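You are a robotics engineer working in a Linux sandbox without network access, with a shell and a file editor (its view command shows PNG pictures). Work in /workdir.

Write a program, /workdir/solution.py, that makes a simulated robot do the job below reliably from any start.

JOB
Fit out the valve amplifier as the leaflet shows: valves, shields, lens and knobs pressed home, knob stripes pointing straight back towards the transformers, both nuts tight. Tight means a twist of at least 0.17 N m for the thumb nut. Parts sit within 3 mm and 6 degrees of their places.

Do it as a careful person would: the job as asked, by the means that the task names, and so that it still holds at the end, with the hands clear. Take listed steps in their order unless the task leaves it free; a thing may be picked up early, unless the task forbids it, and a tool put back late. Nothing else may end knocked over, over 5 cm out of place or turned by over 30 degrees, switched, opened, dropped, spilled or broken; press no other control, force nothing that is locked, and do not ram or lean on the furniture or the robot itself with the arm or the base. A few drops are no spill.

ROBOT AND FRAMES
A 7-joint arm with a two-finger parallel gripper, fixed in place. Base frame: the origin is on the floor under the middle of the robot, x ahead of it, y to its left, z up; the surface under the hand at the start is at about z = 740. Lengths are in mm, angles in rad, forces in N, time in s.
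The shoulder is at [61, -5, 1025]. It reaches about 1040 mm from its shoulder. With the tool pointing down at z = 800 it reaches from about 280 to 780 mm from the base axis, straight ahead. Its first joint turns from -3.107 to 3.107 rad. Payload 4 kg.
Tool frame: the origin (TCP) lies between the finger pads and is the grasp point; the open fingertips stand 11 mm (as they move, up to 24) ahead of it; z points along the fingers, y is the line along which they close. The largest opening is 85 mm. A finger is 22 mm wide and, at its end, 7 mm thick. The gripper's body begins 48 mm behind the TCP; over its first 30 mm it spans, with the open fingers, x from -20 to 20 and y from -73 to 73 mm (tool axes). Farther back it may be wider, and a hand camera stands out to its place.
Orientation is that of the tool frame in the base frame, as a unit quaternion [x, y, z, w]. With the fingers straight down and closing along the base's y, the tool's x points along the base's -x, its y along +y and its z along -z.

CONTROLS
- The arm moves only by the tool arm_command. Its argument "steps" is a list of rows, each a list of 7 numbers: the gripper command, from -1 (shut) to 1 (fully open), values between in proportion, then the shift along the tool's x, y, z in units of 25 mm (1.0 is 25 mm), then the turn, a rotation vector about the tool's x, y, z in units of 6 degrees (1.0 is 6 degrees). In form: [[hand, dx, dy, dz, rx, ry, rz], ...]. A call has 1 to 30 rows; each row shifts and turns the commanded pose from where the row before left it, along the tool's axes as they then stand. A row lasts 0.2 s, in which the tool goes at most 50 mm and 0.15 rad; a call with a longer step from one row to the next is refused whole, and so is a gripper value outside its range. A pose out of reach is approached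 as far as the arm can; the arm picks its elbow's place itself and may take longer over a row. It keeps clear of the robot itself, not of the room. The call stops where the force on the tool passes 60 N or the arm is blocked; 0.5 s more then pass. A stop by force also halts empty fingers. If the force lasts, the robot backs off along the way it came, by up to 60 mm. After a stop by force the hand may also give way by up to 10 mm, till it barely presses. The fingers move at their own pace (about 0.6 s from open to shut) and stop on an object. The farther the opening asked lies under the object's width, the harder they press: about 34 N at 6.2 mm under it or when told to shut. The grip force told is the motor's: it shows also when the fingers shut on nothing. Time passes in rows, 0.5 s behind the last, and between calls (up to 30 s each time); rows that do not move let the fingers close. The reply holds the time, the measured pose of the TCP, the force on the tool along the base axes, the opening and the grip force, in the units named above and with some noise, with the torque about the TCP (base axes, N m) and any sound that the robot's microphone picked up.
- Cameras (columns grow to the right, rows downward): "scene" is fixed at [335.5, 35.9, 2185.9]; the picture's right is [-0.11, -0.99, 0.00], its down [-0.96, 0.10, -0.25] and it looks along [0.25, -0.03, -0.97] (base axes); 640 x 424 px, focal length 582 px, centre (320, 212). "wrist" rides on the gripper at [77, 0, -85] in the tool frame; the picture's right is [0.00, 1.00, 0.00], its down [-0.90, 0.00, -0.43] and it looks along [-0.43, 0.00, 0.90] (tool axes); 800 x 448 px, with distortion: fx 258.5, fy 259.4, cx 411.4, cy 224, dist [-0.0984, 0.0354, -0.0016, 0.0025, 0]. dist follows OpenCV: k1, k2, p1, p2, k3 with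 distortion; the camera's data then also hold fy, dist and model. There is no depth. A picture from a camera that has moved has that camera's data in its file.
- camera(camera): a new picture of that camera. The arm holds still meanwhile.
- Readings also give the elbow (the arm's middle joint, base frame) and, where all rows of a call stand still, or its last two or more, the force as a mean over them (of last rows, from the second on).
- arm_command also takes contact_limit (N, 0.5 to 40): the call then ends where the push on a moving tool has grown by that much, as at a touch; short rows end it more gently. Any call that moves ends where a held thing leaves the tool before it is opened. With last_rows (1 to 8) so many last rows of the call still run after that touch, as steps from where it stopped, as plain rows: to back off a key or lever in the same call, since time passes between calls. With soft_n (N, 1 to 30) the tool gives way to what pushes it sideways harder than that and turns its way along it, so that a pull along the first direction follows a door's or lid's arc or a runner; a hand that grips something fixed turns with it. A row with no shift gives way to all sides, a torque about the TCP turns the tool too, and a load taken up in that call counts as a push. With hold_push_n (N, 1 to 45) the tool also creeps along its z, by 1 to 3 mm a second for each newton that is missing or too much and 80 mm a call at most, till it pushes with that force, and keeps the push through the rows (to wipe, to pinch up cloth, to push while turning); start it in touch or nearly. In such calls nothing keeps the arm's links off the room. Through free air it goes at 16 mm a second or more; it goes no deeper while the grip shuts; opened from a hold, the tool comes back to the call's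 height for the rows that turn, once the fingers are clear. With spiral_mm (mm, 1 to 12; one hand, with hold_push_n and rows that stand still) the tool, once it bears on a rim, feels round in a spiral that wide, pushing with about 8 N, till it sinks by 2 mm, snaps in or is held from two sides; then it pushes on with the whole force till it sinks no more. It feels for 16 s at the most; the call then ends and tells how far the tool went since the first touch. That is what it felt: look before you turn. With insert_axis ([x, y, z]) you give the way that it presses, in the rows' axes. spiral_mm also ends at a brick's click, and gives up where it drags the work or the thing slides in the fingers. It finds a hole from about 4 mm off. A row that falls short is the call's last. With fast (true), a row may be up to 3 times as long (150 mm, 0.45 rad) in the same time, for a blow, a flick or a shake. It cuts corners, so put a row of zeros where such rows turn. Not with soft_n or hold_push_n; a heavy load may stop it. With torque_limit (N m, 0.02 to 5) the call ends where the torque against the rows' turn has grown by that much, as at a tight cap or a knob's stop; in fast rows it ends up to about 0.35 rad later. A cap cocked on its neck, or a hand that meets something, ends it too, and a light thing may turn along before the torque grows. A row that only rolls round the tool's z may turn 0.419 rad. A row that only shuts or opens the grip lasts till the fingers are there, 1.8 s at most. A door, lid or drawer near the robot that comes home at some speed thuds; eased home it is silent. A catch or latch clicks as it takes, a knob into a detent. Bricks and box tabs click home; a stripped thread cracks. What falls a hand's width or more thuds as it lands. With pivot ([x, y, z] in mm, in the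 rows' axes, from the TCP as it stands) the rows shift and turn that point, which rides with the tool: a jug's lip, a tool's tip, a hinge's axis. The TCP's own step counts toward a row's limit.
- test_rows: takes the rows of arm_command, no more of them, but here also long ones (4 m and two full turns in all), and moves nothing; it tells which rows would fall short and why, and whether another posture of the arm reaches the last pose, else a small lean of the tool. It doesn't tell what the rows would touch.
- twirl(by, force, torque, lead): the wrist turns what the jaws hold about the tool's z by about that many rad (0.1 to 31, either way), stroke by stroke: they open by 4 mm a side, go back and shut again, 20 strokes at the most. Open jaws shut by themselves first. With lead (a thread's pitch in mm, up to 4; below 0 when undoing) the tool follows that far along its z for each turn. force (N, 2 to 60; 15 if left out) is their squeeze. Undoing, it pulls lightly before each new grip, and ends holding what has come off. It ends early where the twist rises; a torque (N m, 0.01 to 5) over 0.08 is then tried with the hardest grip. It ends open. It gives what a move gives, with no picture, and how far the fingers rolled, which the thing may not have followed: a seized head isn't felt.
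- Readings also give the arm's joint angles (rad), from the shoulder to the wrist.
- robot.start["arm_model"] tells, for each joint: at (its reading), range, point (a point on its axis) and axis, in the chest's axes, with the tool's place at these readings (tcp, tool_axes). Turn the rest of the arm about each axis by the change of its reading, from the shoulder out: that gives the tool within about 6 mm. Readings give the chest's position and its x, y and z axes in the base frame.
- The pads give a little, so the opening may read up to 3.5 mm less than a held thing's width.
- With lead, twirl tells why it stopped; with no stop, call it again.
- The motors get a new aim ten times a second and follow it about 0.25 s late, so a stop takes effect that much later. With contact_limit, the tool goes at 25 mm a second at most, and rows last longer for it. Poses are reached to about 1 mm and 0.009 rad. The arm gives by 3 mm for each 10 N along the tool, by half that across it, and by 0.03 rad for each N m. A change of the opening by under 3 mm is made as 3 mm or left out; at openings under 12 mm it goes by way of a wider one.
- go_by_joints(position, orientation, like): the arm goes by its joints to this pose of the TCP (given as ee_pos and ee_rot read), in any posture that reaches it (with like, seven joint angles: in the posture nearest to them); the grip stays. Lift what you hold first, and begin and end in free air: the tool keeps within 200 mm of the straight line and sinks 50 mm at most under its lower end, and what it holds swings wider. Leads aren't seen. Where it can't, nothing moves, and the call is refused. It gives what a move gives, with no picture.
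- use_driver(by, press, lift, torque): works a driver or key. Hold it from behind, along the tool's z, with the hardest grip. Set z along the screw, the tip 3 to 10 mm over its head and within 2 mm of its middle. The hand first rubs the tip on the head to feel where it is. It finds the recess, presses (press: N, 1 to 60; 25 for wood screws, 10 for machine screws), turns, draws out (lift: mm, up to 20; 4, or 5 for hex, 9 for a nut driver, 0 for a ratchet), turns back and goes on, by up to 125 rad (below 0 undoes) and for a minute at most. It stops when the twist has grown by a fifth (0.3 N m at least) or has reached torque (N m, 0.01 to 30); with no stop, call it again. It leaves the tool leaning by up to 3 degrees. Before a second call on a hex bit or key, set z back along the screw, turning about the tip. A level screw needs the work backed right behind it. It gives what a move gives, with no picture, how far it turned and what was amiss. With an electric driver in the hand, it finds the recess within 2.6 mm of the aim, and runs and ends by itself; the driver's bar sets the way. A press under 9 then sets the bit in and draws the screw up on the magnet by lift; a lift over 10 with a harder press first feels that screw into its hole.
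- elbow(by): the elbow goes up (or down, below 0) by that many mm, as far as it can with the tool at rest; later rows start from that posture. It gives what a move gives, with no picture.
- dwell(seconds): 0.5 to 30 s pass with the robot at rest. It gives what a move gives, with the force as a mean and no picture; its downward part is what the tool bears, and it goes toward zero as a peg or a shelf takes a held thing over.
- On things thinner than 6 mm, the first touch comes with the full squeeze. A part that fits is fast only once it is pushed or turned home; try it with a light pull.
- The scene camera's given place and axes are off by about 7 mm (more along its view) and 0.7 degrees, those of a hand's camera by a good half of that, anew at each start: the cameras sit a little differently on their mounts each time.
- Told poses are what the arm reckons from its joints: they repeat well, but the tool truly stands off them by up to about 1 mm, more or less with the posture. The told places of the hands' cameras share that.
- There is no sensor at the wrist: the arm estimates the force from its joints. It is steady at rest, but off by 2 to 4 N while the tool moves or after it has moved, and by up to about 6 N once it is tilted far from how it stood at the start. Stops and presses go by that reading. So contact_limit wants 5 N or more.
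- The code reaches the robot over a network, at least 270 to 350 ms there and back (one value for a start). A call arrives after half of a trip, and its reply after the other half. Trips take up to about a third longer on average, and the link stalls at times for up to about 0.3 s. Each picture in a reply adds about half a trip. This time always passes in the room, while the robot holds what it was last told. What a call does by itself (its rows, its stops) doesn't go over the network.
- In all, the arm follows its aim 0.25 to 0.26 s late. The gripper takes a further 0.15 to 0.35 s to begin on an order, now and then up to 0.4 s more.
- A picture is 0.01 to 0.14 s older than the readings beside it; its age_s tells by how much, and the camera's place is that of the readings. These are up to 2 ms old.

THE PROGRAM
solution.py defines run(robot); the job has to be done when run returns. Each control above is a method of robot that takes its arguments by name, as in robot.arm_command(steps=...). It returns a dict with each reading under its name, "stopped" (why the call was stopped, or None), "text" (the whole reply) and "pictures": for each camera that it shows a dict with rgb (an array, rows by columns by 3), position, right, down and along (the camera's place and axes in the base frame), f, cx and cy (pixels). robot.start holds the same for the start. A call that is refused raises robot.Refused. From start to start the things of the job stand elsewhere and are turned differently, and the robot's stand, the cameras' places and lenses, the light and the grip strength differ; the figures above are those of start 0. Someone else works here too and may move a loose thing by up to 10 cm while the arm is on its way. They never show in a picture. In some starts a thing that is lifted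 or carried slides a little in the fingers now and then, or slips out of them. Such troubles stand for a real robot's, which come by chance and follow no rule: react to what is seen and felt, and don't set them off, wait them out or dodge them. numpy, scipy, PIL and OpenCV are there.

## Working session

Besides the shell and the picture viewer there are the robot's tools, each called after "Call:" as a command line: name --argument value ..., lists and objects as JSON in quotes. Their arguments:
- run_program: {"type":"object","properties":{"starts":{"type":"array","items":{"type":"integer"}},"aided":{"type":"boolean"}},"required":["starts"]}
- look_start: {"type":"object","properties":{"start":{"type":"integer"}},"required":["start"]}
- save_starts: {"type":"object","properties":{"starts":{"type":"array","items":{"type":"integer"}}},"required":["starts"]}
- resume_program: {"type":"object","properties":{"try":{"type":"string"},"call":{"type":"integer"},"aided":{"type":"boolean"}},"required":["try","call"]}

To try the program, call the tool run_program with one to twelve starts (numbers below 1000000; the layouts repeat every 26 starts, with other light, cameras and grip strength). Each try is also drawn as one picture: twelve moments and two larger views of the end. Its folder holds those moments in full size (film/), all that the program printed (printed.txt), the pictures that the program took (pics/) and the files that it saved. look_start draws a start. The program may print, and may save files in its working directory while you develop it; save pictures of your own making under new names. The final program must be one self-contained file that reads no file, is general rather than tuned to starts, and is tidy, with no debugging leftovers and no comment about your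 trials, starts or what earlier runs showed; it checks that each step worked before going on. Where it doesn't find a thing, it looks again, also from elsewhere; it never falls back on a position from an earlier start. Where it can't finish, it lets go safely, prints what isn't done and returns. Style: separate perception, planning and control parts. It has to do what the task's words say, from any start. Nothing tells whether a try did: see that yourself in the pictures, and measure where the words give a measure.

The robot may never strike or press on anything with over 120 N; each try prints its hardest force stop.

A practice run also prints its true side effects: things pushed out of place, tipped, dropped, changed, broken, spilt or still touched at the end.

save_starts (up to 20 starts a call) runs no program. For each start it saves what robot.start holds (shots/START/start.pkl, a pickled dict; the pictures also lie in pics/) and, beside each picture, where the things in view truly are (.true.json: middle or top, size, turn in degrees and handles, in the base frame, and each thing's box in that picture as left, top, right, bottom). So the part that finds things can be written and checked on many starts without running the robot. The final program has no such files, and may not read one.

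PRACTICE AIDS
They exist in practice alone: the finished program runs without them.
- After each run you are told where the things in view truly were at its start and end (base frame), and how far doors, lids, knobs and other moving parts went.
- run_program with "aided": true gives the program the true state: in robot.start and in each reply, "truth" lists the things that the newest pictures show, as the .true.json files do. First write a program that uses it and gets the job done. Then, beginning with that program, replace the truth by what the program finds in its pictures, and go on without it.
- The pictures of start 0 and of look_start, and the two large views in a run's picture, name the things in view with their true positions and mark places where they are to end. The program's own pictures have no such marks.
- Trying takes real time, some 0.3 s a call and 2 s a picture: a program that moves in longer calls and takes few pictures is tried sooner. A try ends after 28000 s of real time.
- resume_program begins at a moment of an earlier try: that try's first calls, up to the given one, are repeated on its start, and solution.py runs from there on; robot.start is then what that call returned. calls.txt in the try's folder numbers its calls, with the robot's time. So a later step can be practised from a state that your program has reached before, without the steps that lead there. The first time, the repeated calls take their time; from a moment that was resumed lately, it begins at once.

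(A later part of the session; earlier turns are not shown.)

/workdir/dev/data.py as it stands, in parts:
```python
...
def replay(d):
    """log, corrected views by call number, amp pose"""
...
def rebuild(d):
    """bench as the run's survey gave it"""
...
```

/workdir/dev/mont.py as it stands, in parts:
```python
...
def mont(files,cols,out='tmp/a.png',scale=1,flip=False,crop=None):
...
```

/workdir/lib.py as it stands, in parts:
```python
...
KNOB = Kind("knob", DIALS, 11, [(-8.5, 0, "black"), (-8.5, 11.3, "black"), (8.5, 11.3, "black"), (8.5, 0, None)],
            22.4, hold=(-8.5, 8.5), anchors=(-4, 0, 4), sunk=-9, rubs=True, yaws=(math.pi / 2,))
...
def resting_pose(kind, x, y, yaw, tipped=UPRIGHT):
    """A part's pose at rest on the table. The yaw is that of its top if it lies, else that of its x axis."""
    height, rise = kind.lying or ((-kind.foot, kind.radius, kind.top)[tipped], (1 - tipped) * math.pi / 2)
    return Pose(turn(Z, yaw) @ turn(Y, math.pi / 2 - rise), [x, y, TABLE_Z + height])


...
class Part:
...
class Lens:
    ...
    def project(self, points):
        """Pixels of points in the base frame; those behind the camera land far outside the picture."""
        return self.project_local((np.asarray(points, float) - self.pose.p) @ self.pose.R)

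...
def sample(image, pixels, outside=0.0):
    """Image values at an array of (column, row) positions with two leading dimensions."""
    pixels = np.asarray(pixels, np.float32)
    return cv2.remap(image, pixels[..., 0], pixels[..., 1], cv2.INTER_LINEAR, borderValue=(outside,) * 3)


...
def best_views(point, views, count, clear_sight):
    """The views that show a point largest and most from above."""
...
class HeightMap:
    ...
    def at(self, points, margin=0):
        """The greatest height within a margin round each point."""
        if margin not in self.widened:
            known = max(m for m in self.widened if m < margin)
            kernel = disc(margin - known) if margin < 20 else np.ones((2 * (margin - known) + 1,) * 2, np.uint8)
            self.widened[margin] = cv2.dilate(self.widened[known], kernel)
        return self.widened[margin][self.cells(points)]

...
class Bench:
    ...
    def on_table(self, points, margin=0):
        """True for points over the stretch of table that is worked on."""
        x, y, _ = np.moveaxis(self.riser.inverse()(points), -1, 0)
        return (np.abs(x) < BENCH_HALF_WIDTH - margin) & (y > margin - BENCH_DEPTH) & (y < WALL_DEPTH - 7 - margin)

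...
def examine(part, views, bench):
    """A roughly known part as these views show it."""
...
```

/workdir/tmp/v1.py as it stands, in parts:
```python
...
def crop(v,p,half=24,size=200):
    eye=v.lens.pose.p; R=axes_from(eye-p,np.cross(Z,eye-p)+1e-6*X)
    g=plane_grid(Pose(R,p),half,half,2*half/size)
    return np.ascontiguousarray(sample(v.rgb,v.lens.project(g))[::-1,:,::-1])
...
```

Call:
run_program --starts '[1,4,7,10,13]' --aided true

```text
start 1: the program ran to its end; ended at 1871 s after 656 calls; force stops 0; side effects: none; picture: runs/038_start1/film.png
truly, at the start (base frame, mm): valve amplifier middle [725.0, -60.0, 821.0], turned -90.0 degrees; valve guard middle [815.0, -392.0, 757.0], turned -88.0 degrees; small valve middle [854.0, 192.0, 750.0], turned -43.0 degrees; small valve middle [553.0, 13.0, 750.0], turned 120.0 degrees; small valve middle [579.0, -78.0, 750.0], turned 155.0 degrees; output valve middle [772.0, 175.0, 755.0], turned -17.0 degrees; output valve middle [524.0, 366.0, 755.0], turned -174.0 degrees; rectifier valve middle [522.0, 128.0, 758.0], turned 174.0 degrees; valve shield middle [494.0, 245.0, 754.0], turned 81.0 degrees; valve shield middle [804.0, 348.0, 754.0], turned 145.0 degrees; valve shield middle [619.0, 390.0, 754.0], turned -30.0 degrees; amplifier knob middle [570.0, -279.0, 748.0], turned -70.0 degrees; amplifier knob middle [729.0, -341.0, 748.0], turned 6.0 degrees; amplifier knob middle [674.0, -428.0, 748.0], turned 56.0 degrees; amplifier knob middle [628.0, -352.0, 748.0], turned 15.0 degrees; lamp lens middle [581.0, -391.0, 748.0], turned 55.0 degrees
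truly, at the end (base frame, mm): valve amplifier middle [725.0, -60.0, 821.0], turned -90.0 degrees; valve guard middle [737.0, -60.0, 889.0], turned -90.0 degrees; small valve middle [854.0, 192.0, 750.0], turned -43.0 degrees; small valve middle [553.0, 13.0, 750.0], turned 120.0 degrees; small valve middle [579.0, -78.0, 750.0], turned 155.0 degrees; output valve middle [772.0, 175.0, 755.0], turned -17.0 degrees; output valve middle [524.0, 366.0, 755.0], turned -174.0 degrees; rectifier valve middle [522.0, 128.0, 758.0], turned 174.0 degrees; valve shield middle [565.0, 243.0, 754.0], turned 178.0 degrees; valve shield middle [804.0, 348.0, 754.0], turned 145.0 degrees; valve shield middle [619.0, 390.0, 754.0], turned -30.0 degrees; amplifier knob middle [640.0, -138.0, 803.0], turned -90.0 degrees; amplifier knob middle [640.0, -76.0, 803.0], turned -89.0 degrees; amplifier knob middle [640.0, -14.0, 803.0], turned -90.0 degrees; amplifier knob middle [640.0, 48.0, 803.0], turned -89.0 degrees; lamp lens middle [640.0, -184.0, 802.0], turned 156.0 degrees
Not fitted: output valve, output valve, rectifier valve, small valve, small valve, small valve, valve shield, valve shield, valve shield

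start 4: the program ran to its end; ended at 1585 s after 593 calls; force stops 0; side effects: none; picture: runs/038_start4/film.png
truly, at the start (base frame, mm): valve amplifier middle [675.0, -60.0, 821.0], turned -90.0 degrees; valve guard middle [784.0, -393.0, 757.0], turned -81.0 degrees; small valve middle [531.0, 179.0, 750.0], turned -32.0 degrees; small valve middle [387.0, 235.0, 750.0], turned 99.0 degrees; small valve middle [692.0, 191.0, 750.0], turned -27.0 degrees; output valve middle [400.0, 173.0, 755.0], turned -13.0 degrees; output valve middle [466.0, -31.0, 755.0], turned 25.0 degrees; rectifier valve middle [849.0, 244.0, 758.0], turned 32.0 degrees; valve shield middle [748.0, 255.0, 754.0], turned -172.0 degrees; valve shield middle [872.0, 403.0, 754.0], turned 139.0 degrees; valve shield middle [477.0, 103.0, 754.0], turned 2.0 degrees; amplifier knob middle [559.0, -255.0, 748.0], turned 18.0 degrees; amplifier knob middle [673.0, -338.0, 748.0], turned -160.0 degrees; amplifier knob middle [611.0, -395.0, 748.0], turned -77.0 degrees; amplifier knob middle [452.0, -509.0, 748.0], turned -76.0 degrees; lamp lens middle [548.0, -359.0, 748.0], turned -131.0 degrees
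truly, at the end (base frame, mm): valve amplifier middle [675.0, -60.0, 821.0], turned -90.0 degrees; valve guard middle [687.0, -60.0, 889.0], turned -90.0 degrees; small valve middle [531.0, 179.0, 750.0], turned -32.0 degrees; small valve middle [387.0, 235.0, 750.0], turned 99.0 degrees; small valve middle [692.0, 191.0, 750.0], turned -27.0 degrees; output valve middle [400.0, 173.0, 755.0], turned -13.0 degrees; output valve middle [466.0, -31.0, 755.0], turned 25.0 degrees; rectifier valve middle [849.0, 244.0, 758.0], turned 32.0 degrees; valve shield middle [748.0, 255.0, 754.0], turned -172.0 degrees; valve shield middle [872.0, 403.0, 754.0], turned 139.0 degrees; valve shield middle [477.0, 103.0, 754.0], turned 2.0 degrees; amplifier knob middle [590.0, 48.0, 803.0], turned -90.0 degrees; amplifier knob middle [590.0, -138.0, 803.0], turned -92.0 degrees; amplifier knob middle [590.0, -76.0, 803.0], turned -90.0 degrees; amplifier knob middle [590.0, -14.0, 803.0], turned -89.0 degrees; lamp lens middle [590.0, -184.0, 802.0], turned 83.0 degrees
Not fitted: output valve, output valve, rectifier valve, small valve, small valve, small valve, valve shield, valve shield, valve shield

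start 7: the program ran to its end; ended at 2144 s after 818 calls; force stops 0; side effects: none; picture: runs/038_start7/film.png
truly, at the start (base frame, mm): valve amplifier middle [625.0, -10.0, 821.0], turned -90.0 degrees; valve guard middle [672.0, -320.0, 757.0], turned -83.0 degrees; small valve middle [719.0, 456.0, 750.0], turned -155.0 degrees; small valve middle [519.0, 423.0, 750.0], turned 94.0 degrees; small valve middle [444.0, 112.0, 750.0], turned -4.0 degrees; output valve middle [615.0, 457.0, 755.0], turned -114.0 degrees; output valve middle [744.0, 385.0, 755.0], turned -9.0 degrees; rectifier valve middle [428.0, 311.0, 758.0], turned 55.0 degrees; valve shield middle [739.0, 288.0, 754.0], turned -165.0 degrees; valve shield middle [679.0, 201.0, 754.0], turned -19.0 degrees; valve shield middle [380.0, 183.0, 754.0], turned -82.0 degrees; amplifier knob middle [340.0, -62.0, 748.0], turned -131.0 degrees; amplifier knob middle [399.0, -202.0, 748.0], turned 176.0 degrees; amplifier knob middle [457.0, -345.0, 748.0], turned -48.0 degrees; amplifier knob middle [549.0, -412.0, 748.0], turned -68.0 degrees; lamp lens middle [501.0, -317.0, 748.0], turned 99.0 degrees
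truly, at the end (base frame, mm): valve amplifier middle [625.0, -10.0, 821.0], turned -90.0 degrees; valve guard middle [637.0, -10.0, 889.0], turned -90.0 degrees; small valve middle [719.0, 456.0, 750.0], turned -155.0 degrees; small valve middle [519.0, 423.0, 750.0], turned 94.0 degrees; small valve middle [444.0, 112.0, 750.0], turned -4.0 degrees; output valve middle [506.0, 495.0, 755.0], turned 171.0 degrees; output valve middle [744.0, 385.0, 755.0], turned -9.0 degrees; rectifier valve middle [428.0, 311.0, 758.0], turned 55.0 degrees; valve shield middle [739.0, 288.0, 754.0], turned -165.0 degrees; valve shield middle [679.0, 201.0, 754.0], turned -19.0 degrees; valve shield middle [380.0, 183.0, 754.0], turned -82.0 degrees; amplifier knob middle [340.0, -62.0, 748.0], turned -131.0 degrees; amplifier knob middle [540.0, 36.0, 803.0], turned -91.0 degrees; amplifier knob middle [540.0, 98.0, 803.0], turned -91.0 degrees; amplifier knob middle [540.0, -26.0, 803.0], turned -89.0 degrees; lamp lens middle [527.0, -294.0, 748.0], turned 73.0 degrees
Stopped: a knob could not be found or fitted
Not fitted: output valve, output valve, rectifier valve, small valve, small valve, small valve, valve shield, valve shield, valve shield, knob, lamp lens

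start 10: the program ran to its end; ended at 1914 s after 701 calls; force stops 0; side effects: none; picture: runs/038_start10/film.png
truly, at the start (base frame, mm): valve amplifier middle [656.0, -175.0, 821.0], turned 179.0 degrees; valve guard middle [828.0, -480.0, 757.0], turned -68.0 degrees; small valve middle [574.0, 82.0, 750.0], turned -16.0 degrees; small valve middle [730.0, 281.0, 750.0], turned 134.0 degrees; small valve middle [723.0, 4.0, 750.0], turned 90.0 degrees; output valve middle [542.0, -9.0, 755.0], turned 44.0 degrees; output valve middle [764.0, 118.0, 755.0], turned 22.0 degrees; rectifier valve middle [666.0, 294.0, 758.0], turned -173.0 degrees; valve shield middle [501.0, 99.0, 754.0], turned 98.0 degrees; valve shield middle [834.0, 21.0, 754.0], turned -34.0 degrees; valve shield middle [848.0, 101.0, 754.0], turned -67.0 degrees; amplifier knob middle [515.0, -326.0, 748.0], turned -80.0 degrees; amplifier knob middle [585.0, -381.0, 748.0], turned -159.0 degrees; amplifier knob middle [624.0, -462.0, 748.0], turned -89.0 degrees; amplifier knob middle [674.0, -515.0, 748.0], turned 58.0 degrees; lamp lens middle [477.0, -602.0, 748.0], turned -72.0 degrees
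truly, at the end (base frame, mm): valve amplifier middle [656.0, -175.0, 821.0], turned 179.0 degrees; valve guard middle [657.0, -186.0, 889.0], turned -1.0 degrees; small valve middle [574.0, 82.0, 750.0], turned -16.0 degrees; small valve middle [730.0, 281.0, 750.0], turned 134.0 degrees; small valve middle [723.0, 4.0, 750.0], turned 90.0 degrees; output valve middle [542.0, -9.0, 755.0], turned 44.0 degrees; output valve middle [764.0, 118.0, 755.0], turned 22.0 degrees; rectifier valve middle [666.0, 294.0, 758.0], turned -173.0 degrees; valve shield middle [516.0, 96.0, 754.0], turned 9.0 degrees; valve shield middle [834.0, 21.0, 754.0], turned -34.0 degrees; valve shield middle [848.0, 101.0, 754.0], turned -67.0 degrees; amplifier knob middle [765.0, -91.0, 803.0], turned 180.0 degrees; amplifier knob middle [579.0, -89.0, 803.0], turned 180.0 degrees; amplifier knob middle [703.0, -91.0, 803.0], turned 180.0 degrees; amplifier knob middle [641.0, -90.0, 803.0], turned 179.0 degrees; lamp lens middle [533.0, -88.0, 802.0], turned -43.0 degrees
Not fitted: output valve, output valve, rectifier valve, small valve, small valve, small valve, valve shield, valve shield, valve shield

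start 13: the program ran to its end; ended at 2983 s after 1206 calls; force stops 0; side effects: none; picture: runs/038_start13/film.png
truly, at the start (base frame, mm): valve amplifier middle [499.0, -55.0, 821.0], turned 177.0 degrees; valve guard middle [693.0, -358.0, 757.0], turned -120.0 degrees; small valve middle [507.0, 102.0, 750.0], turned 3.0 degrees; small valve middle [707.0, 309.0, 750.0], turned -150.0 degrees; small valve middle [558.0, 116.0, 750.0], turned 19.0 degrees; output valve middle [465.0, 439.0, 755.0], turned -101.0 degrees; output valve middle [436.0, 199.0, 755.0], turned 14.0 degrees; rectifier valve middle [487.0, 201.0, 758.0], turned -173.0 degrees; valve shield middle [718.0, 495.0, 754.0], turned 180.0 degrees; valve shield middle [786.0, 382.0, 754.0], turned -25.0 degrees; valve shield middle [447.0, 344.0, 754.0], turned -180.0 degrees; amplifier knob middle [435.0, -233.0, 748.0], turned 87.0 degrees; amplifier knob middle [533.0, -279.0, 748.0], turned -151.0 degrees; amplifier knob middle [565.0, -211.0, 748.0], turned -61.0 degrees; amplifier knob middle [545.0, -412.0, 748.0], turned 4.0 degrees; lamp lens middle [515.0, -467.0, 748.0], turned -84.0 degrees
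truly, at the end (base frame, mm): valve amplifier middle [499.0, -55.0, 821.0], turned 177.0 degrees; valve guard middle [499.0, -66.0, 889.0], turned 177.0 degrees; small valve middle [507.0, 102.0, 750.0], turned 3.0 degrees; small valve middle [707.0, 309.0, 750.0], turned -150.0 degrees; small valve middle [558.0, 116.0, 750.0], turned 19.0 degrees; output valve middle [465.0, 439.0, 755.0], turned -101.0 degrees; output valve middle [436.0, 199.0, 755.0], turned 14.0 degrees; rectifier valve middle [487.0, 201.0, 758.0], turned -173.0 degrees; valve shield middle [718.0, 495.0, 754.0], turned 180.0 degrees; valve shield middle [786.0, 382.0, 754.0], turned -25.0 degrees; valve shield middle [447.0, 344.0, 754.0], turned -180.0 degrees; amplifier knob middle [612.0, 24.0, 803.0], turned 175.0 degrees; amplifier knob middle [550.0, 27.0, 803.0], turned 177.0 degrees; amplifier knob middle [488.0, 31.0, 803.0], turned 177.0 degrees; amplifier knob middle [426.0, 35.0, 803.0], turned 176.0 degrees; lamp lens middle [327.0, 397.0, 748.0], turned 79.0 degrees
Stopped: a lamp lens could not be found or fitted
Not fitted: output valve, output valve, rectifier valve, small valve, small valve, small valve, valve shield, valve shield, valve shield, lamp lens
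```

```bash
cd /workdir; cat tmp/s7.txt; for s in 7 13; do echo == $s; sed -n '/SETUP/,$p' runs/038_start$s/say.txt | grep -v "touch\|press\|push\|twirl\|stripe\|spiral\|gap\|laid" | cut -c1-110 | tail -n 95; done
```

```text
0 17 min score 0.70 ['thumb nut: no truth', 'thumb nut: no truth']
1 17 min score 0.68 []
2 17 min score 0.64 ['thumb nut: no truth', 'thumb nut: no truth']
3 17 min score 0.68 ['thumb nut: no truth', 'thumb nut: no truth']
4 17 min score 0.67 ['thumb nut: no truth', 'thumb nut: no truth']
5 17 min score 0.70 ['thumb nut: no truth', 'thumb nut: no truth']
6 17 min score 0.72 ['thumb nut off 129 flip False score 0.89 at [ 457. -264.  747.] (truths 1)']
7 17 min score 0.66 ['thumb nut: no truth', 'thumb nut: no truth']
8 17 min score 0.65 ['thumb nut off 216 flip False score 0.85 at [ 683. -351.  747.] (truths 1)', 'rectifier valve off 1 flip True score 0.69 at [808. 312. 758.] (truths 1)']
9 17 min score 0.70 []
10 17 min score 0.71 ['valve guard off 4 flip False score 0.82 at [ 824. -479.  757.] (truths 1)']
11 17 min score 0.66 ['thumb nut: no truth', 'thumb nut: no truth']
12 17 min score 0.66 []
13 17 min score 0.68 ['valve shield off 7 flip False score 0.68 at [720. 502. 754.] (truths 3)']
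14 17 min score 0.67 ['thumb nut: no truth', 'thumb nut: no truth']
15 17 min score 0.57 ['thumb nut: no truth', 'thumb nut: no truth']
16 17 min score 0.69 ['thumb nut off 123 flip False score 0.87 at [ 391. -593.  747.] (truths 1)']
17 17 min score 0.68 ['thumb nut: no truth', 'thumb nut: no truth', 'valve shield off 1 flip True score 0.68 at [766. 180. 754.] (truths 3)']
18 17 min score 0.62 ['thumb nut: no truth', 'thumb nut: no truth']
19 17 min score 0.66 ['thumb nut off 151 flip False score 0.87 at [ 442. -171.  747.] (truths 1)']
20 17 min score 0.65 ['thumb nut: no truth', 'thumb nut: no truth', 'valve shield off 3 flip True score 0.68 at [842. 369. 754.] (truths 3)']
21 17 min score 0.66 ['thumb nut: no truth', 'thumb nut: no truth']
22 17 min score 0.63 ['thumb nut off 318 flip False score 0.82 at [ 542. -455.  747.] (truths 1)']
23 17 min score 0.65 ['thumb nut off 100 flip False score 0.84 at [ 492. -183.  747.] (truths 1)', 'valve shield off 0 flip True score 0.80 at [836. 353. 754.] (truths 3)', 'rectifier valve off 1 flip True score 0.69 at [592. 451. 758.] (truths 1)']
24 17 min score 0.56 ['thumb nut: no truth', 'thumb nut: no truth', 'valve shield off 2 flip True score 0.56 at [447.  68. 754.] (truths 3)']
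25 17 min score 0.64 ['thumb nut: no truth', 'thumb nut: no truth']
== 7
39 SETUP thumb nut 2 [ 492. -214.  747.]
44   seen 0.91 moved 0.2 0 None
58 SETUP thumb nut 1 [ 345. -390.  752.]
64   seen 0.86 moved 3.0 1 None
78 SETUP knob 2 [ 457. -345.  748.]
84   seen 0.81 moved 0.7 0 None
98 SETUP knob 2 [ 400. -202.  748.]
104   seen 0.63 moved 0.1 0 None
118 SETUP knob 1 [345. 450. 751.]
124   seen 0.87 moved 6.1 3 None
137 SETUP lamp lens 2 [ 501. -316.  748.]
143   seen 0.75 moved 0.3 0 None
156 SETUP lamp lens 1 [ 395. -180.  748.]
162   seen 0.72 moved 4.0 4 None
176 REAL
176 valve guard (0, 12) fit [ 672. -320.] 0 1.9
182   seen 0.78 moved 1.7 0 None
205 thumb nut (-112, 12) fit [ 743. -278.] 0 3.6
210   seen 0.81 moved 0.3 0 [ 0.81  0.67 -0.  ]
249 thumb nut search
278 thumb nut (112, 12) fetch [ 353. -383.] 2 6.2
283   seen 0.77 moved 0.2 0 [0.77 0.59 0.49]
297 thumb nut (112, 12) fetch [ 345. -400.] 1 5.6
303   seen 0.85 moved 1.5 0 [ 0.63  0.85 -0.55]
312   lost 0.0 [ 323. -358.  938.]
312 thumb nut search
341 thumb nut (112, 12) fit [ 219. -410.] 0 3.3
346   seen 0.91 moved 0.4 0 [0.91 0.73 0.  ]
385 knob (-108, -85) fetch [ 432. -300.] 2 6.0
390   seen 0.78 moved 0.2 0 [0.78 0.68 0.59]
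404 knob (-108, -85) fetch [ 405. -330.] 1 5.4
410   seen 0.92 moved 3.1 0 [ 0.85  0.92 -0.25]
424 knob (-108, -85) fit [ 405. -330.] 0 2.8
430   seen 0.85 moved 0.7 0 [ 0.85  0.79 -0.63]
452 knob (-46, -85) fetch [345. 449.] 2 6.1
457   seen 0.56 moved 0.3 0 [0.56 0.49 0.35]
471 knob (-46, -85) fetch [ 405. -330.] 1 5.4
477   seen 0.93 moved 1.0 0 [ 0.87  0.93 -0.15]
491 knob (-46, -85) fit [ 405. -330.] 0 3.4
497   seen 0.89 moved 0.4 0 [ 0.89  0.8  -0.86]
519 knob (16, -85) fit [ 549. -411.] 0 2.9
524   seen 0.83 moved 0.4 0 [ 0.83  0.78 -0.73]
549 knob (78, -85) fetch [651. 440.] 2 5.2
554   seen 0.47 moved 3.0 0 [0.47 0.47 0.62]
568 knob (78, -85) fetch [652. 450.] 1 4.7
572   seen 0.50 moved 3.1 50 [0.5  0.5  0.05]
572   plan lost
574 knob (78, -85) shove [654. 448.] 1 0
578   seen 0.54 moved 0.8 36 [0.53 0.54 0.22]
584   shoved [-0.2  1.3 -0.1]
594 knob (78, -85) fetch [566. 475.] 1 4.7
598   seen 0.55 moved 2.6 11 [0.56 0.55 0.45]
614 knob (78, -85) fetch [570. 482.] 1 6.1
620   seen 0.54 moved 1.3 3 [0.52 0.54 0.65]
635 knob (78, -85) shove [571. 485.] 2 0
639   seen 0.53 moved 3.9 90 [0.52 0.53 0.05]
648 knob (78, -85) fetch [572. 484.] 1 6.8
654   seen 0.52 moved 3.0 44 [0.54 0.52 0.64]
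654   plan lost
656 knob (78, -85) fetch [574. 482.] 1 5.0
661   seen 0.54 moved 4.2 21 [0.53 0.54 0.06]
661   plan lost
663 knob (78, -85) shove [570. 481.] 1 0
667   seen 0.52 moved 1.2 3 [ 0.5   0.52 -0.07]
672   shoved [ 1.8  0.1 -0.2]
682 knob (78, -85) fetch [536. 461.] 1 5.2
686   seen 0.57 moved 1.0 30 [ 0.56  0.57 -0.61]
686   plan lost
688 knob (78, -85) fetch [537. 461.] 1 4.5
692   seen 0.54 moved 4.2 22 [0.55 0.54 0.22]
692   plan lost
694 knob (78, -85) shove [533. 460.] 1 0
698   seen 0.56 moved 3.3 44 [ 0.54  0.56 -0.16]
703   shoved [-0.1  0.5  0.3]
713 knob (78, -85) fetch [515. 457.] 2 5.3
717   seen 0.50 moved 4.2 90 [0.48 0.5  0.45]
726 knob (78, -85) fetch [517. 456.] 1 5.5
731   seen 0.54 moved 0.1 5 [0.5  0.54 0.75]
747 knob (78, -85) shove [519. 456.] 1 0
751   seen 0.48 moved 4.8 32 [0.48 0.48 0.5 ]
755   shoved [ 7.1  8.5 24.6]
765 knob (78, -85) fit [520. 458.] 0 2.7
769   seen 0.50 moved 4.3 90 [ 0.46  0.5  -0.34]
778 knob (78, -85) fetch [519. 456.] 1 7.1
783   seen 0.54 moved 0.4 8 [0.51 0.54 0.62]
798 knob (78, -85) shove [522. 458.] 1 0
802   seen 0.48 moved 1.2 3 [0.46 0.48 0.16]
807   shoved [0.3 0.6 0.6]
peak MB 426
== 13
41 SETUP thumb nut 2 [ 581. -341.  747.]
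46   seen 0.88 moved 0.3 0 None
60 SETUP thumb nut 1 [ 359. -375.  752.]
66   seen 0.85 moved 2.3 1 None
79 SETUP knob 2 [ 533. -279.  748.]
85   seen 0.75 moved 0.9 0 None
99 SETUP knob 2 [ 565. -211.  748.]
105   seen 0.54 moved 0.9 0 None
118 SETUP knob 1 [ 349. -505.  751.]
124   seen 0.87 moved 4.2 1 None
138 SETUP lamp lens 2 [ 515. -467.  748.]
144   seen 0.71 moved 0.2 0 None
159 SETUP lamp lens 1 [329. 395. 748.]
165   seen 0.62 moved 2.2 3 None
178 REAL
178 valve guard (0, 12) fit [ 693. -358.] 0 2.7
184   seen 0.72 moved 1.4 0 None
207 thumb nut (-112, 12) fit [749. -35.] 0 5.8
213   seen 0.86 moved 0.4 0 [0.86 0.64 0.01]
251 thumb nut search
280 thumb nut (112, 12) fetch [ 360. -374.] 2 6.4
285   seen 0.77 moved 0.1 0 [0.77 0.59 0.58]
298 thumb nut (112, 12) fetch [ 349. -385.] 1 5.6
304   seen 0.85 moved 1.8 1 [ 0.64  0.85 -0.55]
318 thumb nut (112, 12) fit [ 349. -385.] 0 3.2
323   seen 0.90 moved 0.6 0 [0.9  0.75 0.  ]
362 knob (-108, -85) fit [ 435. -233.] 0 2.7
367   seen 0.54 moved 0.6 0 [ 0.54  0.5  -0.31]
393 knob (-46, -85) fetch [ 469. -333.] 1 5.3
398   seen 0.85 moved 0.6 1 [ 0.77  0.85 -0.1 ]
412 knob (-46, -85) fit [ 349. -385.] 0 3.2
417   seen 0.93 moved 3.5 180 [0.93 0.82 0.81]
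426 knob (-46, -85) fetch [ 352. -384.] 2 5.9
430   seen 0.77 moved 0.1 0 [0.77 0.67 0.52]
444 knob (-46, -85) fetch [ 439. -295.] 1 7.1
450   seen 0.87 moved 7.4 5 [ 0.78  0.87 -0.26]
464 knob (-46, -85) fit [ 439. -295.] 0 3.3
469   seen 0.86 moved 2.2 0 [ 0.86  0.8  -0.92]
495 knob (16, -85) fetch [ 352. -509.] 2 5.7
500   seen 0.93 moved 0.4 0 [0.93 0.8  0.81]
514 knob (16, -85) fetch [ 439. -295.] 1 7.1
520   seen 0.88 moved 1.8 1 [ 0.8   0.88 -0.36]
534 knob (16, -85) fit [ 439. -295.] 0 2.9
540   seen 0.87 moved 0.8 0 [ 0.87  0.8  -0.71]
540   plan lost
542 knob (16, -85) fit [ 439. -295.] 0 3.3
546   seen 0.64 moved 1.0 0 [ 0.64  0.59 -0.75]
569 knob (78, -85) fit [ 545. -413.] 0 3.0
574   seen 0.66 moved 0.7 0 [ 0.66  0.61 -0.22]
599 lamp lens (124, -85) fetch [327. 397.] 2 6.3
604   seen 0.14 moved 1.1 180 None
613 lamp lens search
642 lamp lens (124, -85) fetch [327. 397.] 2 6.5
646   seen 0.14 moved 1.0 180 None
655 lamp lens search
684 lamp lens search
712 lamp lens search
740 lamp lens (124, -85) fetch [327. 398.] 2 6.5
744   seen 0.12 moved 1.2 180 None
753 lamp lens search
782 lamp lens search
810 lamp lens search
838 lamp lens (124, -85) fetch [327. 397.] 2 6.6
842   seen 0.08 moved 1.0 180 None
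851 lamp lens search
880 lamp lens search
908 lamp lens search
936 lamp lens (124, -85) fetch [327. 397.] 2 6.8
941   seen 0.12 moved 0.8 180 None
950 lamp lens search
979 lamp lens search
1007 lamp lens search
1035 lamp lens (124, -85) fetch [327. 398.] 2 6.8
1040   seen 0.06 moved 1.1 180 None
1049 lamp lens search
1078 lamp lens search
1106 lamp lens search
1134 lamp lens (124, -85) fetch [327. 397.] 2 6.8
1139   seen 0.18 moved 0.6 180 None
1148 lamp lens search
1177 lamp lens search
peak MB 423
```

```bash
cd /workdir && cat tmp/v1.py; cat dev/data.py; cat src/b1_view.py | sed -n 1,140p
```

```text
import sys; sys.path.insert(0,'.')
from dev.data import *
def crop(v,p,half=24,size=200):
    eye=v.lens.pose.p; R=axes_from(eye-p,np.cross(Z,eye-p)+1e-6*X)
    g=plane_grid(Pose(R,p),half,half,2*half/size)
    return np.ascontiguousarray(sample(v.rgb,v.lens.project(g))[::-1,:,::-1])
if __name__=='__main__':
    ims=[]
    for d,items in (('runs/036_start22',[(443,453,(441,-153,747)),(456,472,(417,-141,747)),(580,599,(396,421,747))]),('runs/036_start24',[(652,668,(465,-468,750)),(679,698,(345,-451,750)),(709,728,(345,-451,750))])):
        L,V,amp=replay(d)
        for a,b,p in items:
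            for n in V.calls:
                if a<=n<=b:
                    im=crop(V[n],np.array(p,float)); cv2.putText(im,str(n),(2,12),0,.45,(255,255,255),1); ims.append(im)
    print(len(ims)); mont(ims,7)
import sys,pickle,os; sys.path.insert(0,'/workdir')
from dev.logs import *; from dev.mont import *; from lib import *
import lib
np.set_printoptions(suppress=True,precision=2,linewidth=200)
NAMES={'output valve':OUTPUT,'rectifier valve':RECTIFIER,'small valve':SMALL,'valve shield':SHIELD,'valve guard':GUARD,'thumb nut':NUT,'amplifier knob':KNOB,'lamp lens':LENS}
KINDS={k.name:k for k in LEAFLET_ORDER}
def folder(s): return f'/workdir/runs/{"014" if s<12 else "016" if s<19 else "017"}_start{s}'
def scene(s):
    P,T,st=shots(folder(s)); f=f'/workdir/tmp/cal{s}.pkl'
    if not os.path.exists(f):
        V=[View(p_,g,np.zeros(6)) for p_,g in P]; amp,corr=calibrate(V,find_amplifier(V[0])[1]); pickle.dump((amp.R,amp.p,corr),open(f,'wb'))
    R,p,corr=pickle.load(open(f,'rb'))
    V=[View(p_,g,corr) for p_,g in P]; parts=[]
    for t in T:
        if t['name'] in NAMES:
            k=NAMES[t['name']]; y=t['yaw']+{OUTPUT:-90,RECTIFIER:-90,SMALL:-90,KNOB:90}.get(k,0)
            parts.append((k,resting_pose(k,*t['centre'][:2],math.radians(y)),t))
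    return V,Pose(R,p),parts,T,st
def save_bench(s,b,st):
    P=lambda p:None if p is None else (p.R,p.p)
    pickle.dump((P(b.amp),P(b.leaflet),P(b.riser),P(b.rack),b.strangers.heights.astype(np.int16),[(c.kind.name,P(c.pose),c.score) for c in b.loose],{k:v for k,v in st.items() if k!='pictures'}),open(f'/workdir/tmp/bench{s}.pkl','wb'))
def load_bench(s):
    a,l,ri,r,h,parts,st=pickle.load(open(f'/workdir/tmp/bench{s}.pkl','rb'))
    b=Bench(Pose(*a),Pose(*l),Pose(*ri),r and Pose(*r)); b.strangers=HeightMap(b.amp.p,h.astype(np.float32)); b.loose=[Part(KINDS[n],Pose(*p),sc) for n,p,sc in parts]
    b.guard_rest=[c.pose for c in b.loose if c.kind is GUARD][0]
    return b,st
def draw(b,room=None):
    room=room or b.room(); im=cv2.applyColorMap(((room.heights-740)*1.6).clip(0,255).astype(np.uint8),cv2.COLORMAP_TURBO)
    for c in b.loose:
        if c.kind.lying: r,k=room.cells(c.pose([0,0,c.kind.top])); cv2.circle(im,(int(k),int(r)),5,(255,255,255),-1)
    return np.ascontiguousarray(im.transpose(1,0,2)[::-1,::-1][420:1220,130:1470])
def replay(d):
    """log, corrected views by call number, amp pose"""
    L=load(d); gap=85; P={}
    for n,name,a,r in L:
        if isinstance(r,dict):
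            gap=r.get('finger_gap',gap)
            if n and r.get('pictures'): P[n]=(r['pictures']['wrist'],gap,r.get('truth'))
    f=f'{d}/cal.pkl'
    if not os.path.exists(f):
        V=[View(p,g,np.zeros(6)) for p,g,_ in list(P.values())[:17]]; amp,corr=calibrate(V,find_amplifier(V[0])[1]); pickle.dump((amp.R,amp.p,corr),open(f,'wb'))
    R,p,corr=pickle.load(open(f,'rb'))
    class VV(dict):
        def __missing__(s,n): s[n]=View(P[n][0],P[n][1],corr); s[n].truth=P[n][2]; return s[n]
    V=VV(); V.calls=list(P)
    return L,V,Pose(R,p)
def rebuild(d):
    """bench as the run's survey gave it"""
    L=load(d); gap=85; P=[]
    first=int(open(d+'/say.txt').readline().split()[0])
    for n,name,a,r in L:
        if isinstance(r,dict):
            gap=r.get('finger_gap',gap)
            if 0<n<=first and r.get('pictures'): P.append((r['pictures']['wrist'],gap))
    V=[View(p,g,np.zeros(6)) for p,g in P]; amp,corr=calibrate(V,find_amplifier(V[0])[1]); pickle.dump((amp.R,amp.p,corr),open(d+'/cal.pkl','wb'))
    lf=find_leaflet(V,amp); b=Bench(amp,lf,fit_riser(V,lf),find_rack(V,amp,560,178)); b.loose=find_parts(V,b,b.missing(),amp.p,640)
    b.guard_rest=next(p.pose for p in b.loose if p.kind is GUARD); b.strangers=map_strangers(V,b)
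    return b,V,L[0][3]
def overlay(view,room,centre,half=110,z=None,step=.5):
    """a view flattened at height z with the room's outlines"""
    g=plane_grid(Pose(np.eye(3),[*centre[:2],z or centre[2]]),half,half,step)
    im=np.ascontiguousarray(sample(view.rgb,view.lens.project(g))[...,::-1]); h=room.at(g)
    im[cv2.morphologyEx(h,cv2.MORPH_GRADIENT,np.ones((2,2)))>6]=(0,255,0)
    return np.ascontiguousarray(im.transpose(1,0,2)[::-1,::-1])
def survey(s):
    P,R,p,corr,st=pickle.load(open(f'/workdir/tmp/sv_{s}.pkl','rb'))
    return [View(a,g,corr) for a,g in P],Pose(R,p),st

# ======================================================================================
# Perception
# ======================================================================================


class Lens:
    """A camera's place and optics. The correction of its mounting is a shift and a turn in its own axes."""

    def __init__(self, picture, correction):
        told = Pose(axes_from(picture["along"], np.array(picture["right"])), picture["position"])
        self.error = Pose(Rotation.from_rotvec(correction[3:]).as_matrix(), correction[:3])
        self.pose = told @ self.error
        self.focal = np.array([picture["f"], picture.get("fy", picture["f"])])
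        self.centre = np.array([picture["cx"], picture["cy"]]) - 0.5
        self.distortion = np.array(picture.get("dist", np.zeros(5)), float)

    def project(self, points):
        """Pixels of points in the base frame; those behind the camera land far outside the picture."""
        return self.project_local((np.asarray(points, float) - self.pose.p) @ self.pose.R)

    def project_local(self, local):
        depth = np.maximum(local[..., 2], 1e-3)
        x, y = np.clip(local[..., 0] / depth, -4, 4), np.clip(local[..., 1] / depth, -4, 4)
        k1, k2, p1, p2 = self.distortion[:4]
        r2 = x * x + y * y
        radial = 1 + r2 * (k1 + k2 * r2)
        bent = np.stack([x * radial + 2 * p1 * x * y + p2 * (r2 + 2 * x * x),
                         y * radial + 2 * p2 * x * y + p1 * (r2 + 2 * y * y)], -1)
        return bent * self.focal + self.centre


def sample(image, pixels, outside=0.0):
    """Image values at an array of (column, row) positions with two leading dimensions."""
    pixels = np.asarray(pixels, np.float32)
    return cv2.remap(image, pixels[..., 0], pixels[..., 1], cv2.INTER_LINEAR, borderValue=(outside,) * 3)


def plane_grid(frame, half_x, half_y, step):
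    """Points on a frame's xy plane: rows run along its y, columns along its x."""
    x, y = (np.arange(-round(half / step), round(half / step) + 1) * step for half in (half_x, half_y))
    return frame.p + x[None, :, None] * frame.R[:, 0] + y[:, None, None] * frame.R[:, 1]


def fill_hull(mask, pixels, value):
    cv2.fillConvexPoly(mask, cv2.convexHull(np.clip(pixels, -3000, 3000).round().astype(np.int32)), value)


COLOURS = ["wood", "black", "glass", "dome", "pins", "steel", "hollow", "orange", "red", "bore", "brass"]


def ramp(value, zero, one):
    return np.clip((value - zero) / (one - zero), 0, 1)


def colour_fits(light, redness, yellowness):
    """How well tones fit each of COLOURS, from 0 to 1. Wood is at zero in all three."""
    grey = ramp(yellowness, -0.05, -0.17) * ramp(redness, 0.15, 0.05)
    dull = ramp(yellowness, 0.45, 0.3) * ramp(redness, 0.3, 0.2)
    dark = ramp(light, -0.4, -0.8) * dull
    dim = ramp(light, -0.15, -0.4) * dull
    glare = ramp(light, 0.15, 0.35) * ramp(redness, -0.05, -0.13) * ramp(yellowness, -0.22, -0.08)
    wood = ramp(np.abs(yellowness), 0.18, 0.1) * ramp(np.abs(redness), 0.13, 0.07) * ramp(light, -0.75, -0.4)
    return [wood,
            np.maximum(dark, 0.5 * grey),
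            np.maximum(grey * ramp(light, 0.3, -0.3).clip(0.5), 0.6 * dim) * ramp(light, -1.2, -0.85),
            ramp(light, -0.3, -0.65) * dull,
            np.maximum(grey, 0.5 * dim),
            np.maximum(grey, 0.4 * dim) * ramp(light, -0.7, -0.45),
            np.maximum(dark, 0.5 * np.maximum(grey, dim)),
            ramp(redness, 0.12, 0.3) * ramp(redness, 0.85, 0.65) * ramp(yellowness, -0.2, 0),
            ramp(redness, 0.3, 0.7),
            np.maximum(ramp(redness, 0.3, 0.7), ramp(light, -0.3, -0.6)),
            np.maximum(ramp(yellowness, 0.15, 0.45) * ramp(redness, 0.38, 0.24), glare)]


class View:
    """A picture of the hand camera, with the parts of it that the hand does not hide."""

    def __init__(self, picture, opening, correction):
        self.picture, self.opening = picture, opening
        self.rgb = picture["rgb"]
        self.correct(correction)

    def correct(self, correction):
        self.lens = Lens(self.picture, correction)
        to_camera = (CAMERA_ON_HAND @ self.lens.error).inverse()
        fingers = [loft_points(piece, 20) * side for piece in finger_pieces(self.opening)
                   for side in ([1, 1, 1], [1, -1, 1])]
        hidden = np.zeros(self.rgb.shape[:2], np.uint8)
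        for points in fingers + [loft_points(piece, 20) for piece in HAND_PIECES]:
            fill_hull(hidden, self.lens.project_local(to_camera(points)), 1)
        margin = 9 if np.any(correction) else 35
        self.clear = 1 - cv2.dilate(hidden, np.ones((margin, margin), np.uint8)).astype(np.float32)

    def tones(self):
        """Per pixel: brightness, red over green and green over blue, as logarithms, each against the wood nearby."""
        red, green, blue = cv2.split(np.log(cv2.GaussianBlur(self.rgb.astype(np.float32), (0, 0), 0.5) + 8))
        tones = cv2.merge([(red + 2 * green + blue) / 4, red - green, green - blue])
        coarse = tones[2::4, 2::4]
        wood = (self.clear[2::4, 2::4] > 0) & np.all((coarse > [3.8, 0.13, 0.28]) & (coarse < [6, 0.45, 0.7]), axis=2)
        typical = np.array([4.7, 0.26, 0.46])
        if wood.sum() > 200:
            wood &= coarse[..., 2] > np.percentile(coarse[wood, 2], 92) - 0.17      # the wall is greyer
            typical = np.median(coarse[wood], axis=0)
        weight = (wood & np.all(np.abs(coarse - typical) < [1, 0.07, 0.14], axis=2)).astype(np.float32)
        nearby = ((cv2.GaussianBlur(coarse * weight[..., None], (0, 0), 10) + 0.01 * typical)
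                  / (cv2.GaussianBlur(weight, (0, 0), 10) + 0.01)[..., None])
        return tones - cv2.resize(nearby.astype(np.float32), tones.shape[1::-1])

    def colours(self):
        """One layer for each of COLOURS, stacked row-wise: how well each pixel fits it, from 0 to 255."""
        return (np.vstack(colour_fits(*cv2.split(self.tones()))) * 255).astype(np.uint8)

    def bare(self):
        """Where the picture shows plain wood; a pale thing in the shade is a little darker and greyer."""
        light, _, yellowness = cv2.split(cv2.blur(self.tones(), (3, 3)))
        wood = (self.colours[:len(self.rgb)] > 128) & (np.maximum(light, yellowness) > -0.05)
        return cv2.erode(wood.astype(np.uint8), np.ones((3, 3)))

    def colour_at(self, points, layers):
        """How well the points fit the given layers of COLOURS, from 0 to 1."""
        pixels = self.lens.project(points)
        rows = len(self.rgb)
        pixels[..., 1] = np.clip(pixels[..., 1], 0, rows - 1) + rows * layers
        return sample(self.colours, pixels) / np.float32(255)

    def cover(self, mask, points, value):
        """Paints the outline of a convex thing, given by points on it, into a mask of the picture."""
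        ahead = unit(points - self.lens.pose.p) @ self.lens.pose.axis > 0.35
        if np.count_nonzero(ahead) > 2:
            fill_hull(mask, self.lens.project(points[ahead]), value)

    def flatten(self, image, points):
        """An image's values at a grid of points, and where these are in clear view."""
        pixels = self.lens.project(points)
        return sample(image.astype(np.float32), pixels), sample(self.clear, pixels) > 0.99
```

```bash
cd /workdir && export OMP_NUM_THREADS=1 && cat > tmp/v4.py <<'EOF'
import sys; sys.path.insert(0,'.')
from tmp.v1 import *
ims=[]
for d,items in (('runs/038_start13',[(596,612,(327,397,748)),(640,648,(327,397,748))]),('runs/038_start7',[(250,341,(340,-62,748))])):
    L,V,amp=replay(d)
    for a,b,p in items:
        for n in V.calls:
            if a<=n<=b:
                p=np.array(p,float); v=V[n]
                if sample(v.clear,v.lens.project(p[None,None]))[0,0]<.5: continue
                im=crop(v,p,24,160); cv2.putText(im,str(n),(2,12),0,.45,(255,255,255),1); ims.append(im)
print(len(ims)); mont(ims,8)
EOF
python tmp/v4.py; cat dev/mont.py
```

```text
11
import sys, cv2, numpy as np
def mont(files,cols,out='tmp/a.png',scale=1,flip=False,crop=None):
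    ims=[]
    for f in files:
        im=cv2.imread(f) if isinstance(f,str) else f
        if flip: im=im[::-1,::-1]
        if crop: im=im[crop[1]:crop[3],crop[0]:crop[2]]
        im=cv2.resize(np.ascontiguousarray(im),None,fx=scale,fy=scale,interpolation=cv2.INTER_CUBIC if scale>1 else cv2.INTER_AREA)
        if isinstance(f,str): cv2.putText(im,f.split('/')[-1][:-4],(3,14),0,.5,(0,255,255),1)
        ims.append(im)
    h=max(i.shape[0] for i in ims); w=max(i.shape[1] for i in ims)
    ims=[cv2.copyMakeBorder(i,0,h-i.shape[0],0,w-i.shape[1],0) for i in ims]
    while len(ims)%cols: ims.append(ims[0]*0)
    cv2.imwrite(out,np.vstack([np.hstack(ims[i:i+cols]) for i in range(0,len(ims),cols)]))
```

View /workdir/tmp/a.png

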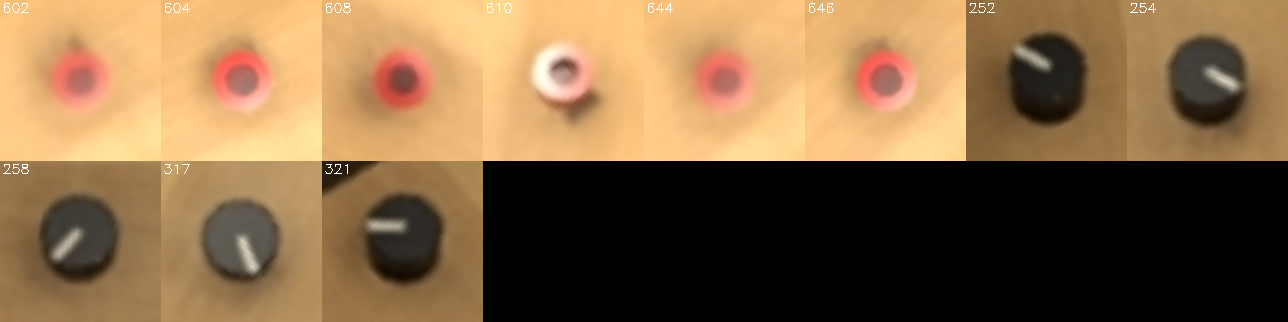

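```bash
cd /workdir && cat src/c4_looks.py; ls runs/038_start7/pics | head -50 | tr '\n' ' '
```

```text
# ---- Where to look from ----


def camera_pose(eye, look, up):
    """The tool's pose that has the hand camera at eye; up is where the top of its picture points."""
    return Pose(axes_from(look, np.cross(look, up)), eye) @ CAMERA_ON_HAND.inverse()


def look_outward(angle, radius, height, tilt):
    outward = heading(angle)
    return camera_pose(outward * radius + height * Z, outward * tilt - Z, outward)


def overview_poses():
    """Poses from which to look for the amplifier, the likeliest first."""
    return [look_outward(math.radians(angle), 520, 1200, tilt)
            for tilt in (0.09, 0.3) for angle in (-15, 25, -55, 65, -95, 105)]


def overview_of(point):
    """A pose that shows a spot from high up, clear of the fingers."""
    outward = heading(bearing(point))
    eye = outward * np.clip(np.linalg.norm(point[:2]) - 60, 450, 600) + 1200 * Z
    return camera_pose(eye, point - 110 * outward - eye, outward)


def calibration_poses(amp, spin):
    """Poses that show the deck from all round."""
    outward = heading(bearing(amp.p))
    for roll, tilt in ((-100, 25), (-50, 10), (50, 10), (120, 20)):
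        up, look = turn(Z, math.radians(roll) + spin) @ outward, unit(outward * math.tan(math.radians(tilt)) - Z)
        pose = camera_pose(amp.p - outward * 20 - up * 50 - look * 265, look, up)
        yield pose.shifted(max(950 - pose.p[2], 0) * Z)


def survey_poses(amp, spin):
    """Poses that show the whole table round the amplifier."""
    rings = ((430, -0.05, (-36, 0, 36)), (570, 0, (45, 15, -15, -45)),
             (min(720, np.linalg.norm(amp.p[:2]) + 130), 0.2, (-42, -21, 0, 21, 42)))
    near_edge = [heading(bearing(amp.p) + spin + angle) for angle in (0.4, -0.4)]
    return ([camera_pose(380 * outward + 1080 * Z, -Z, np.cross(Z, outward)) for outward in near_edge]
            + [look_outward(bearing(amp.p) + math.radians(angle) + spin, radius, 1080, tilt)
               for radius, tilt, angles in rings for angle in angles])


def poses_over(point):
    """Poses that show a spot on the table from above, from three sides; the fingers hide another patch in each."""
    outward = heading(bearing(point))
    for side, back, short in ((0, 0, 100), (-0.17, 60, 0), (0.17, 60, 50)):
        eye = heading(bearing(point) + side) * np.clip(np.linalg.norm(point[:2]) - back, 430, 760) + 1080 * Z
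        yield camera_pose(eye, point - short * outward - eye, outward)


def stand_off(hold, height):
    """The way from the travelling height down to where the tool is this far over a hold, and the rest of it."""
    way = [hold.tool, *hold.way]
    i = next(i for i, pose in enumerate(way) if pose.p[2] > hold.tool.p[2] + height)
    stop = between(way[i - 1], way[i], (hold.tool.p[2] + height - way[i - 1].p[2]) / (way[i].p[2] - way[i - 1].p[2]))
    return way[:i - 1:-1] + [stop]


def probing_lines(tool, kind):
    """A pose of the tool over a part's place, and then others ever farther round it.

    The pads centre a part between them, so the poses spread less that way.
    """
    across = unit(tool.R[:, 1] * [1, 1, 0])
    spots = [(i + j % 2 / 2, 0.8 * j) for i in range(-4, 5) for j in range(-2, 3)]
    spots.sort(key=lambda spot: math.hypot(spot[0], 1.3 * spot[1]))
    return [tool.shifted(kind.play * (x * np.cross(across, Z) + y * across)) for x, y in spots[:kind.tries]]
000_scene.json 000_scene.png 000_wrist.json 000_wrist.png 003_wrist.json 003_wrist.png 006_wrist.json 006_wrist.png 008_wrist.json 008_wrist.png 013_wrist.json 013_wrist.png 015_wrist.json 015_wrist.png 018_wrist.json 018_wrist.png 020_wrist.json 020_wrist.png 023_wrist.json 023_wrist.png 025_wrist.json 025_wrist.png 028_wrist.json 028_wrist.png 030_wrist.json 030_wrist.png 033_wrist.json 033_wrist.png 035_wrist.json 035_wrist.png 038_wrist.json 038_wrist.png 040_wrist.json 040_wrist.png 043_wrist.json 043_wrist.png 045_wrist.json 045_wrist.png 048_wrist.json 048_wrist.png 050_wrist.json 050_wrist.png 054_wrist.json 054_wrist.png 057_wrist.json 057_wrist.png 079_wrist.json 079_wrist.png 082_wrist.json 082_wrist.png 
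```

```bash
cd /workdir && export OMP_NUM_THREADS=1 && cat > tmp/v5.py <<'EOF'
import sys; sys.path.insert(0,'.')
from tmp.v1 import *
d='runs/038_start7'
b,V0,st=rebuild(d)
for p in b.loose: print(p.kind.name,p.pose.p.round(),p.tipped,round(p.score,2),p.note and np.round(p.note,2))
L,V,amp=replay(d)
room=b.room()
for a,e in ((250,278),(313,341)):
    views=[V[n] for n in V.calls if a<=n<=e]
    for p in [Part(KNOB,resting_pose(KNOB,340,-62,0)),Part(KNOB,resting_pose(KNOB,651,440,0))]:
        near=best_views(p.pose.p,views,4,room.clear_sight)
        s=examine(p,near,b); print(len(near),s.pose.p.round(),s.score,s.note, b.strangers.at(s.pose.p), b.on_table(s.pose.p,-25))
EOF
python tmp/v5.py
```

```text
thumb nut [ 492. -214.  747.] 0 0.89 [0.89 0.7  0.01]
knob [ 457. -345.  748.] 0 0.85 [ 0.85  0.77 -1.04]
thumb nut [ 743. -278.  747.] 0 0.84 [ 0.84  0.72 -0.01]
valve guard [ 672. -320.  757.] 0 0.84 None
knob [ 549. -412.  748.] 0 0.83 [ 0.83  0.74 -1.09]
output valve [743. 384. 755.] 0 0.81 None
knob [ 400. -202.  748.] 0 0.8 [ 0.8   0.71 -0.69]
small valve [718. 455. 750.] 0 0.8 None
small valve [445. 111. 750.] 0 0.78 None
knob [340. -62. 748.] 0 0.78 [ 0.78  0.68 -0.82]
output valve [615. 456. 755.] 0 0.76 None
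rectifier valve [427. 310. 758.] 0 0.73 None
valve shield [380. 184. 754.] 0 0.73 None
small valve [519. 421. 750.] 0 0.73 None
valve shield [739. 289. 754.] 0 0.71 None
valve shield [678. 201. 754.] 0 0.7 None
lamp lens [ 501. -316.  748.] 0 0.69 [ 0.69  0.67 -0.02]
3 [340. -63. 748.] 0.7283927687539378 (np.float64(0.7283927687539378), np.float64(0.6448581011835918), np.float32(-0.7443371)) 740.0 True
4 [650. 441. 748.] 0.5113053893819498 (np.float64(0.5113053893819498), np.float64(0.4858155797787823), np.float32(-0.018285513)) 740.0 True
1 [340. -62. 748.] 0.49765415126044316 (np.float64(0.49765415126044316), np.float64(0.44773114475246717), np.float32(-0.3857379)) 740.0 True
4 [651. 440. 748.] 0.5217602883558228 (np.float64(0.5172646591512298), np.float64(0.527774338346797), np.float32(0.29569197)) 740.0 True
```

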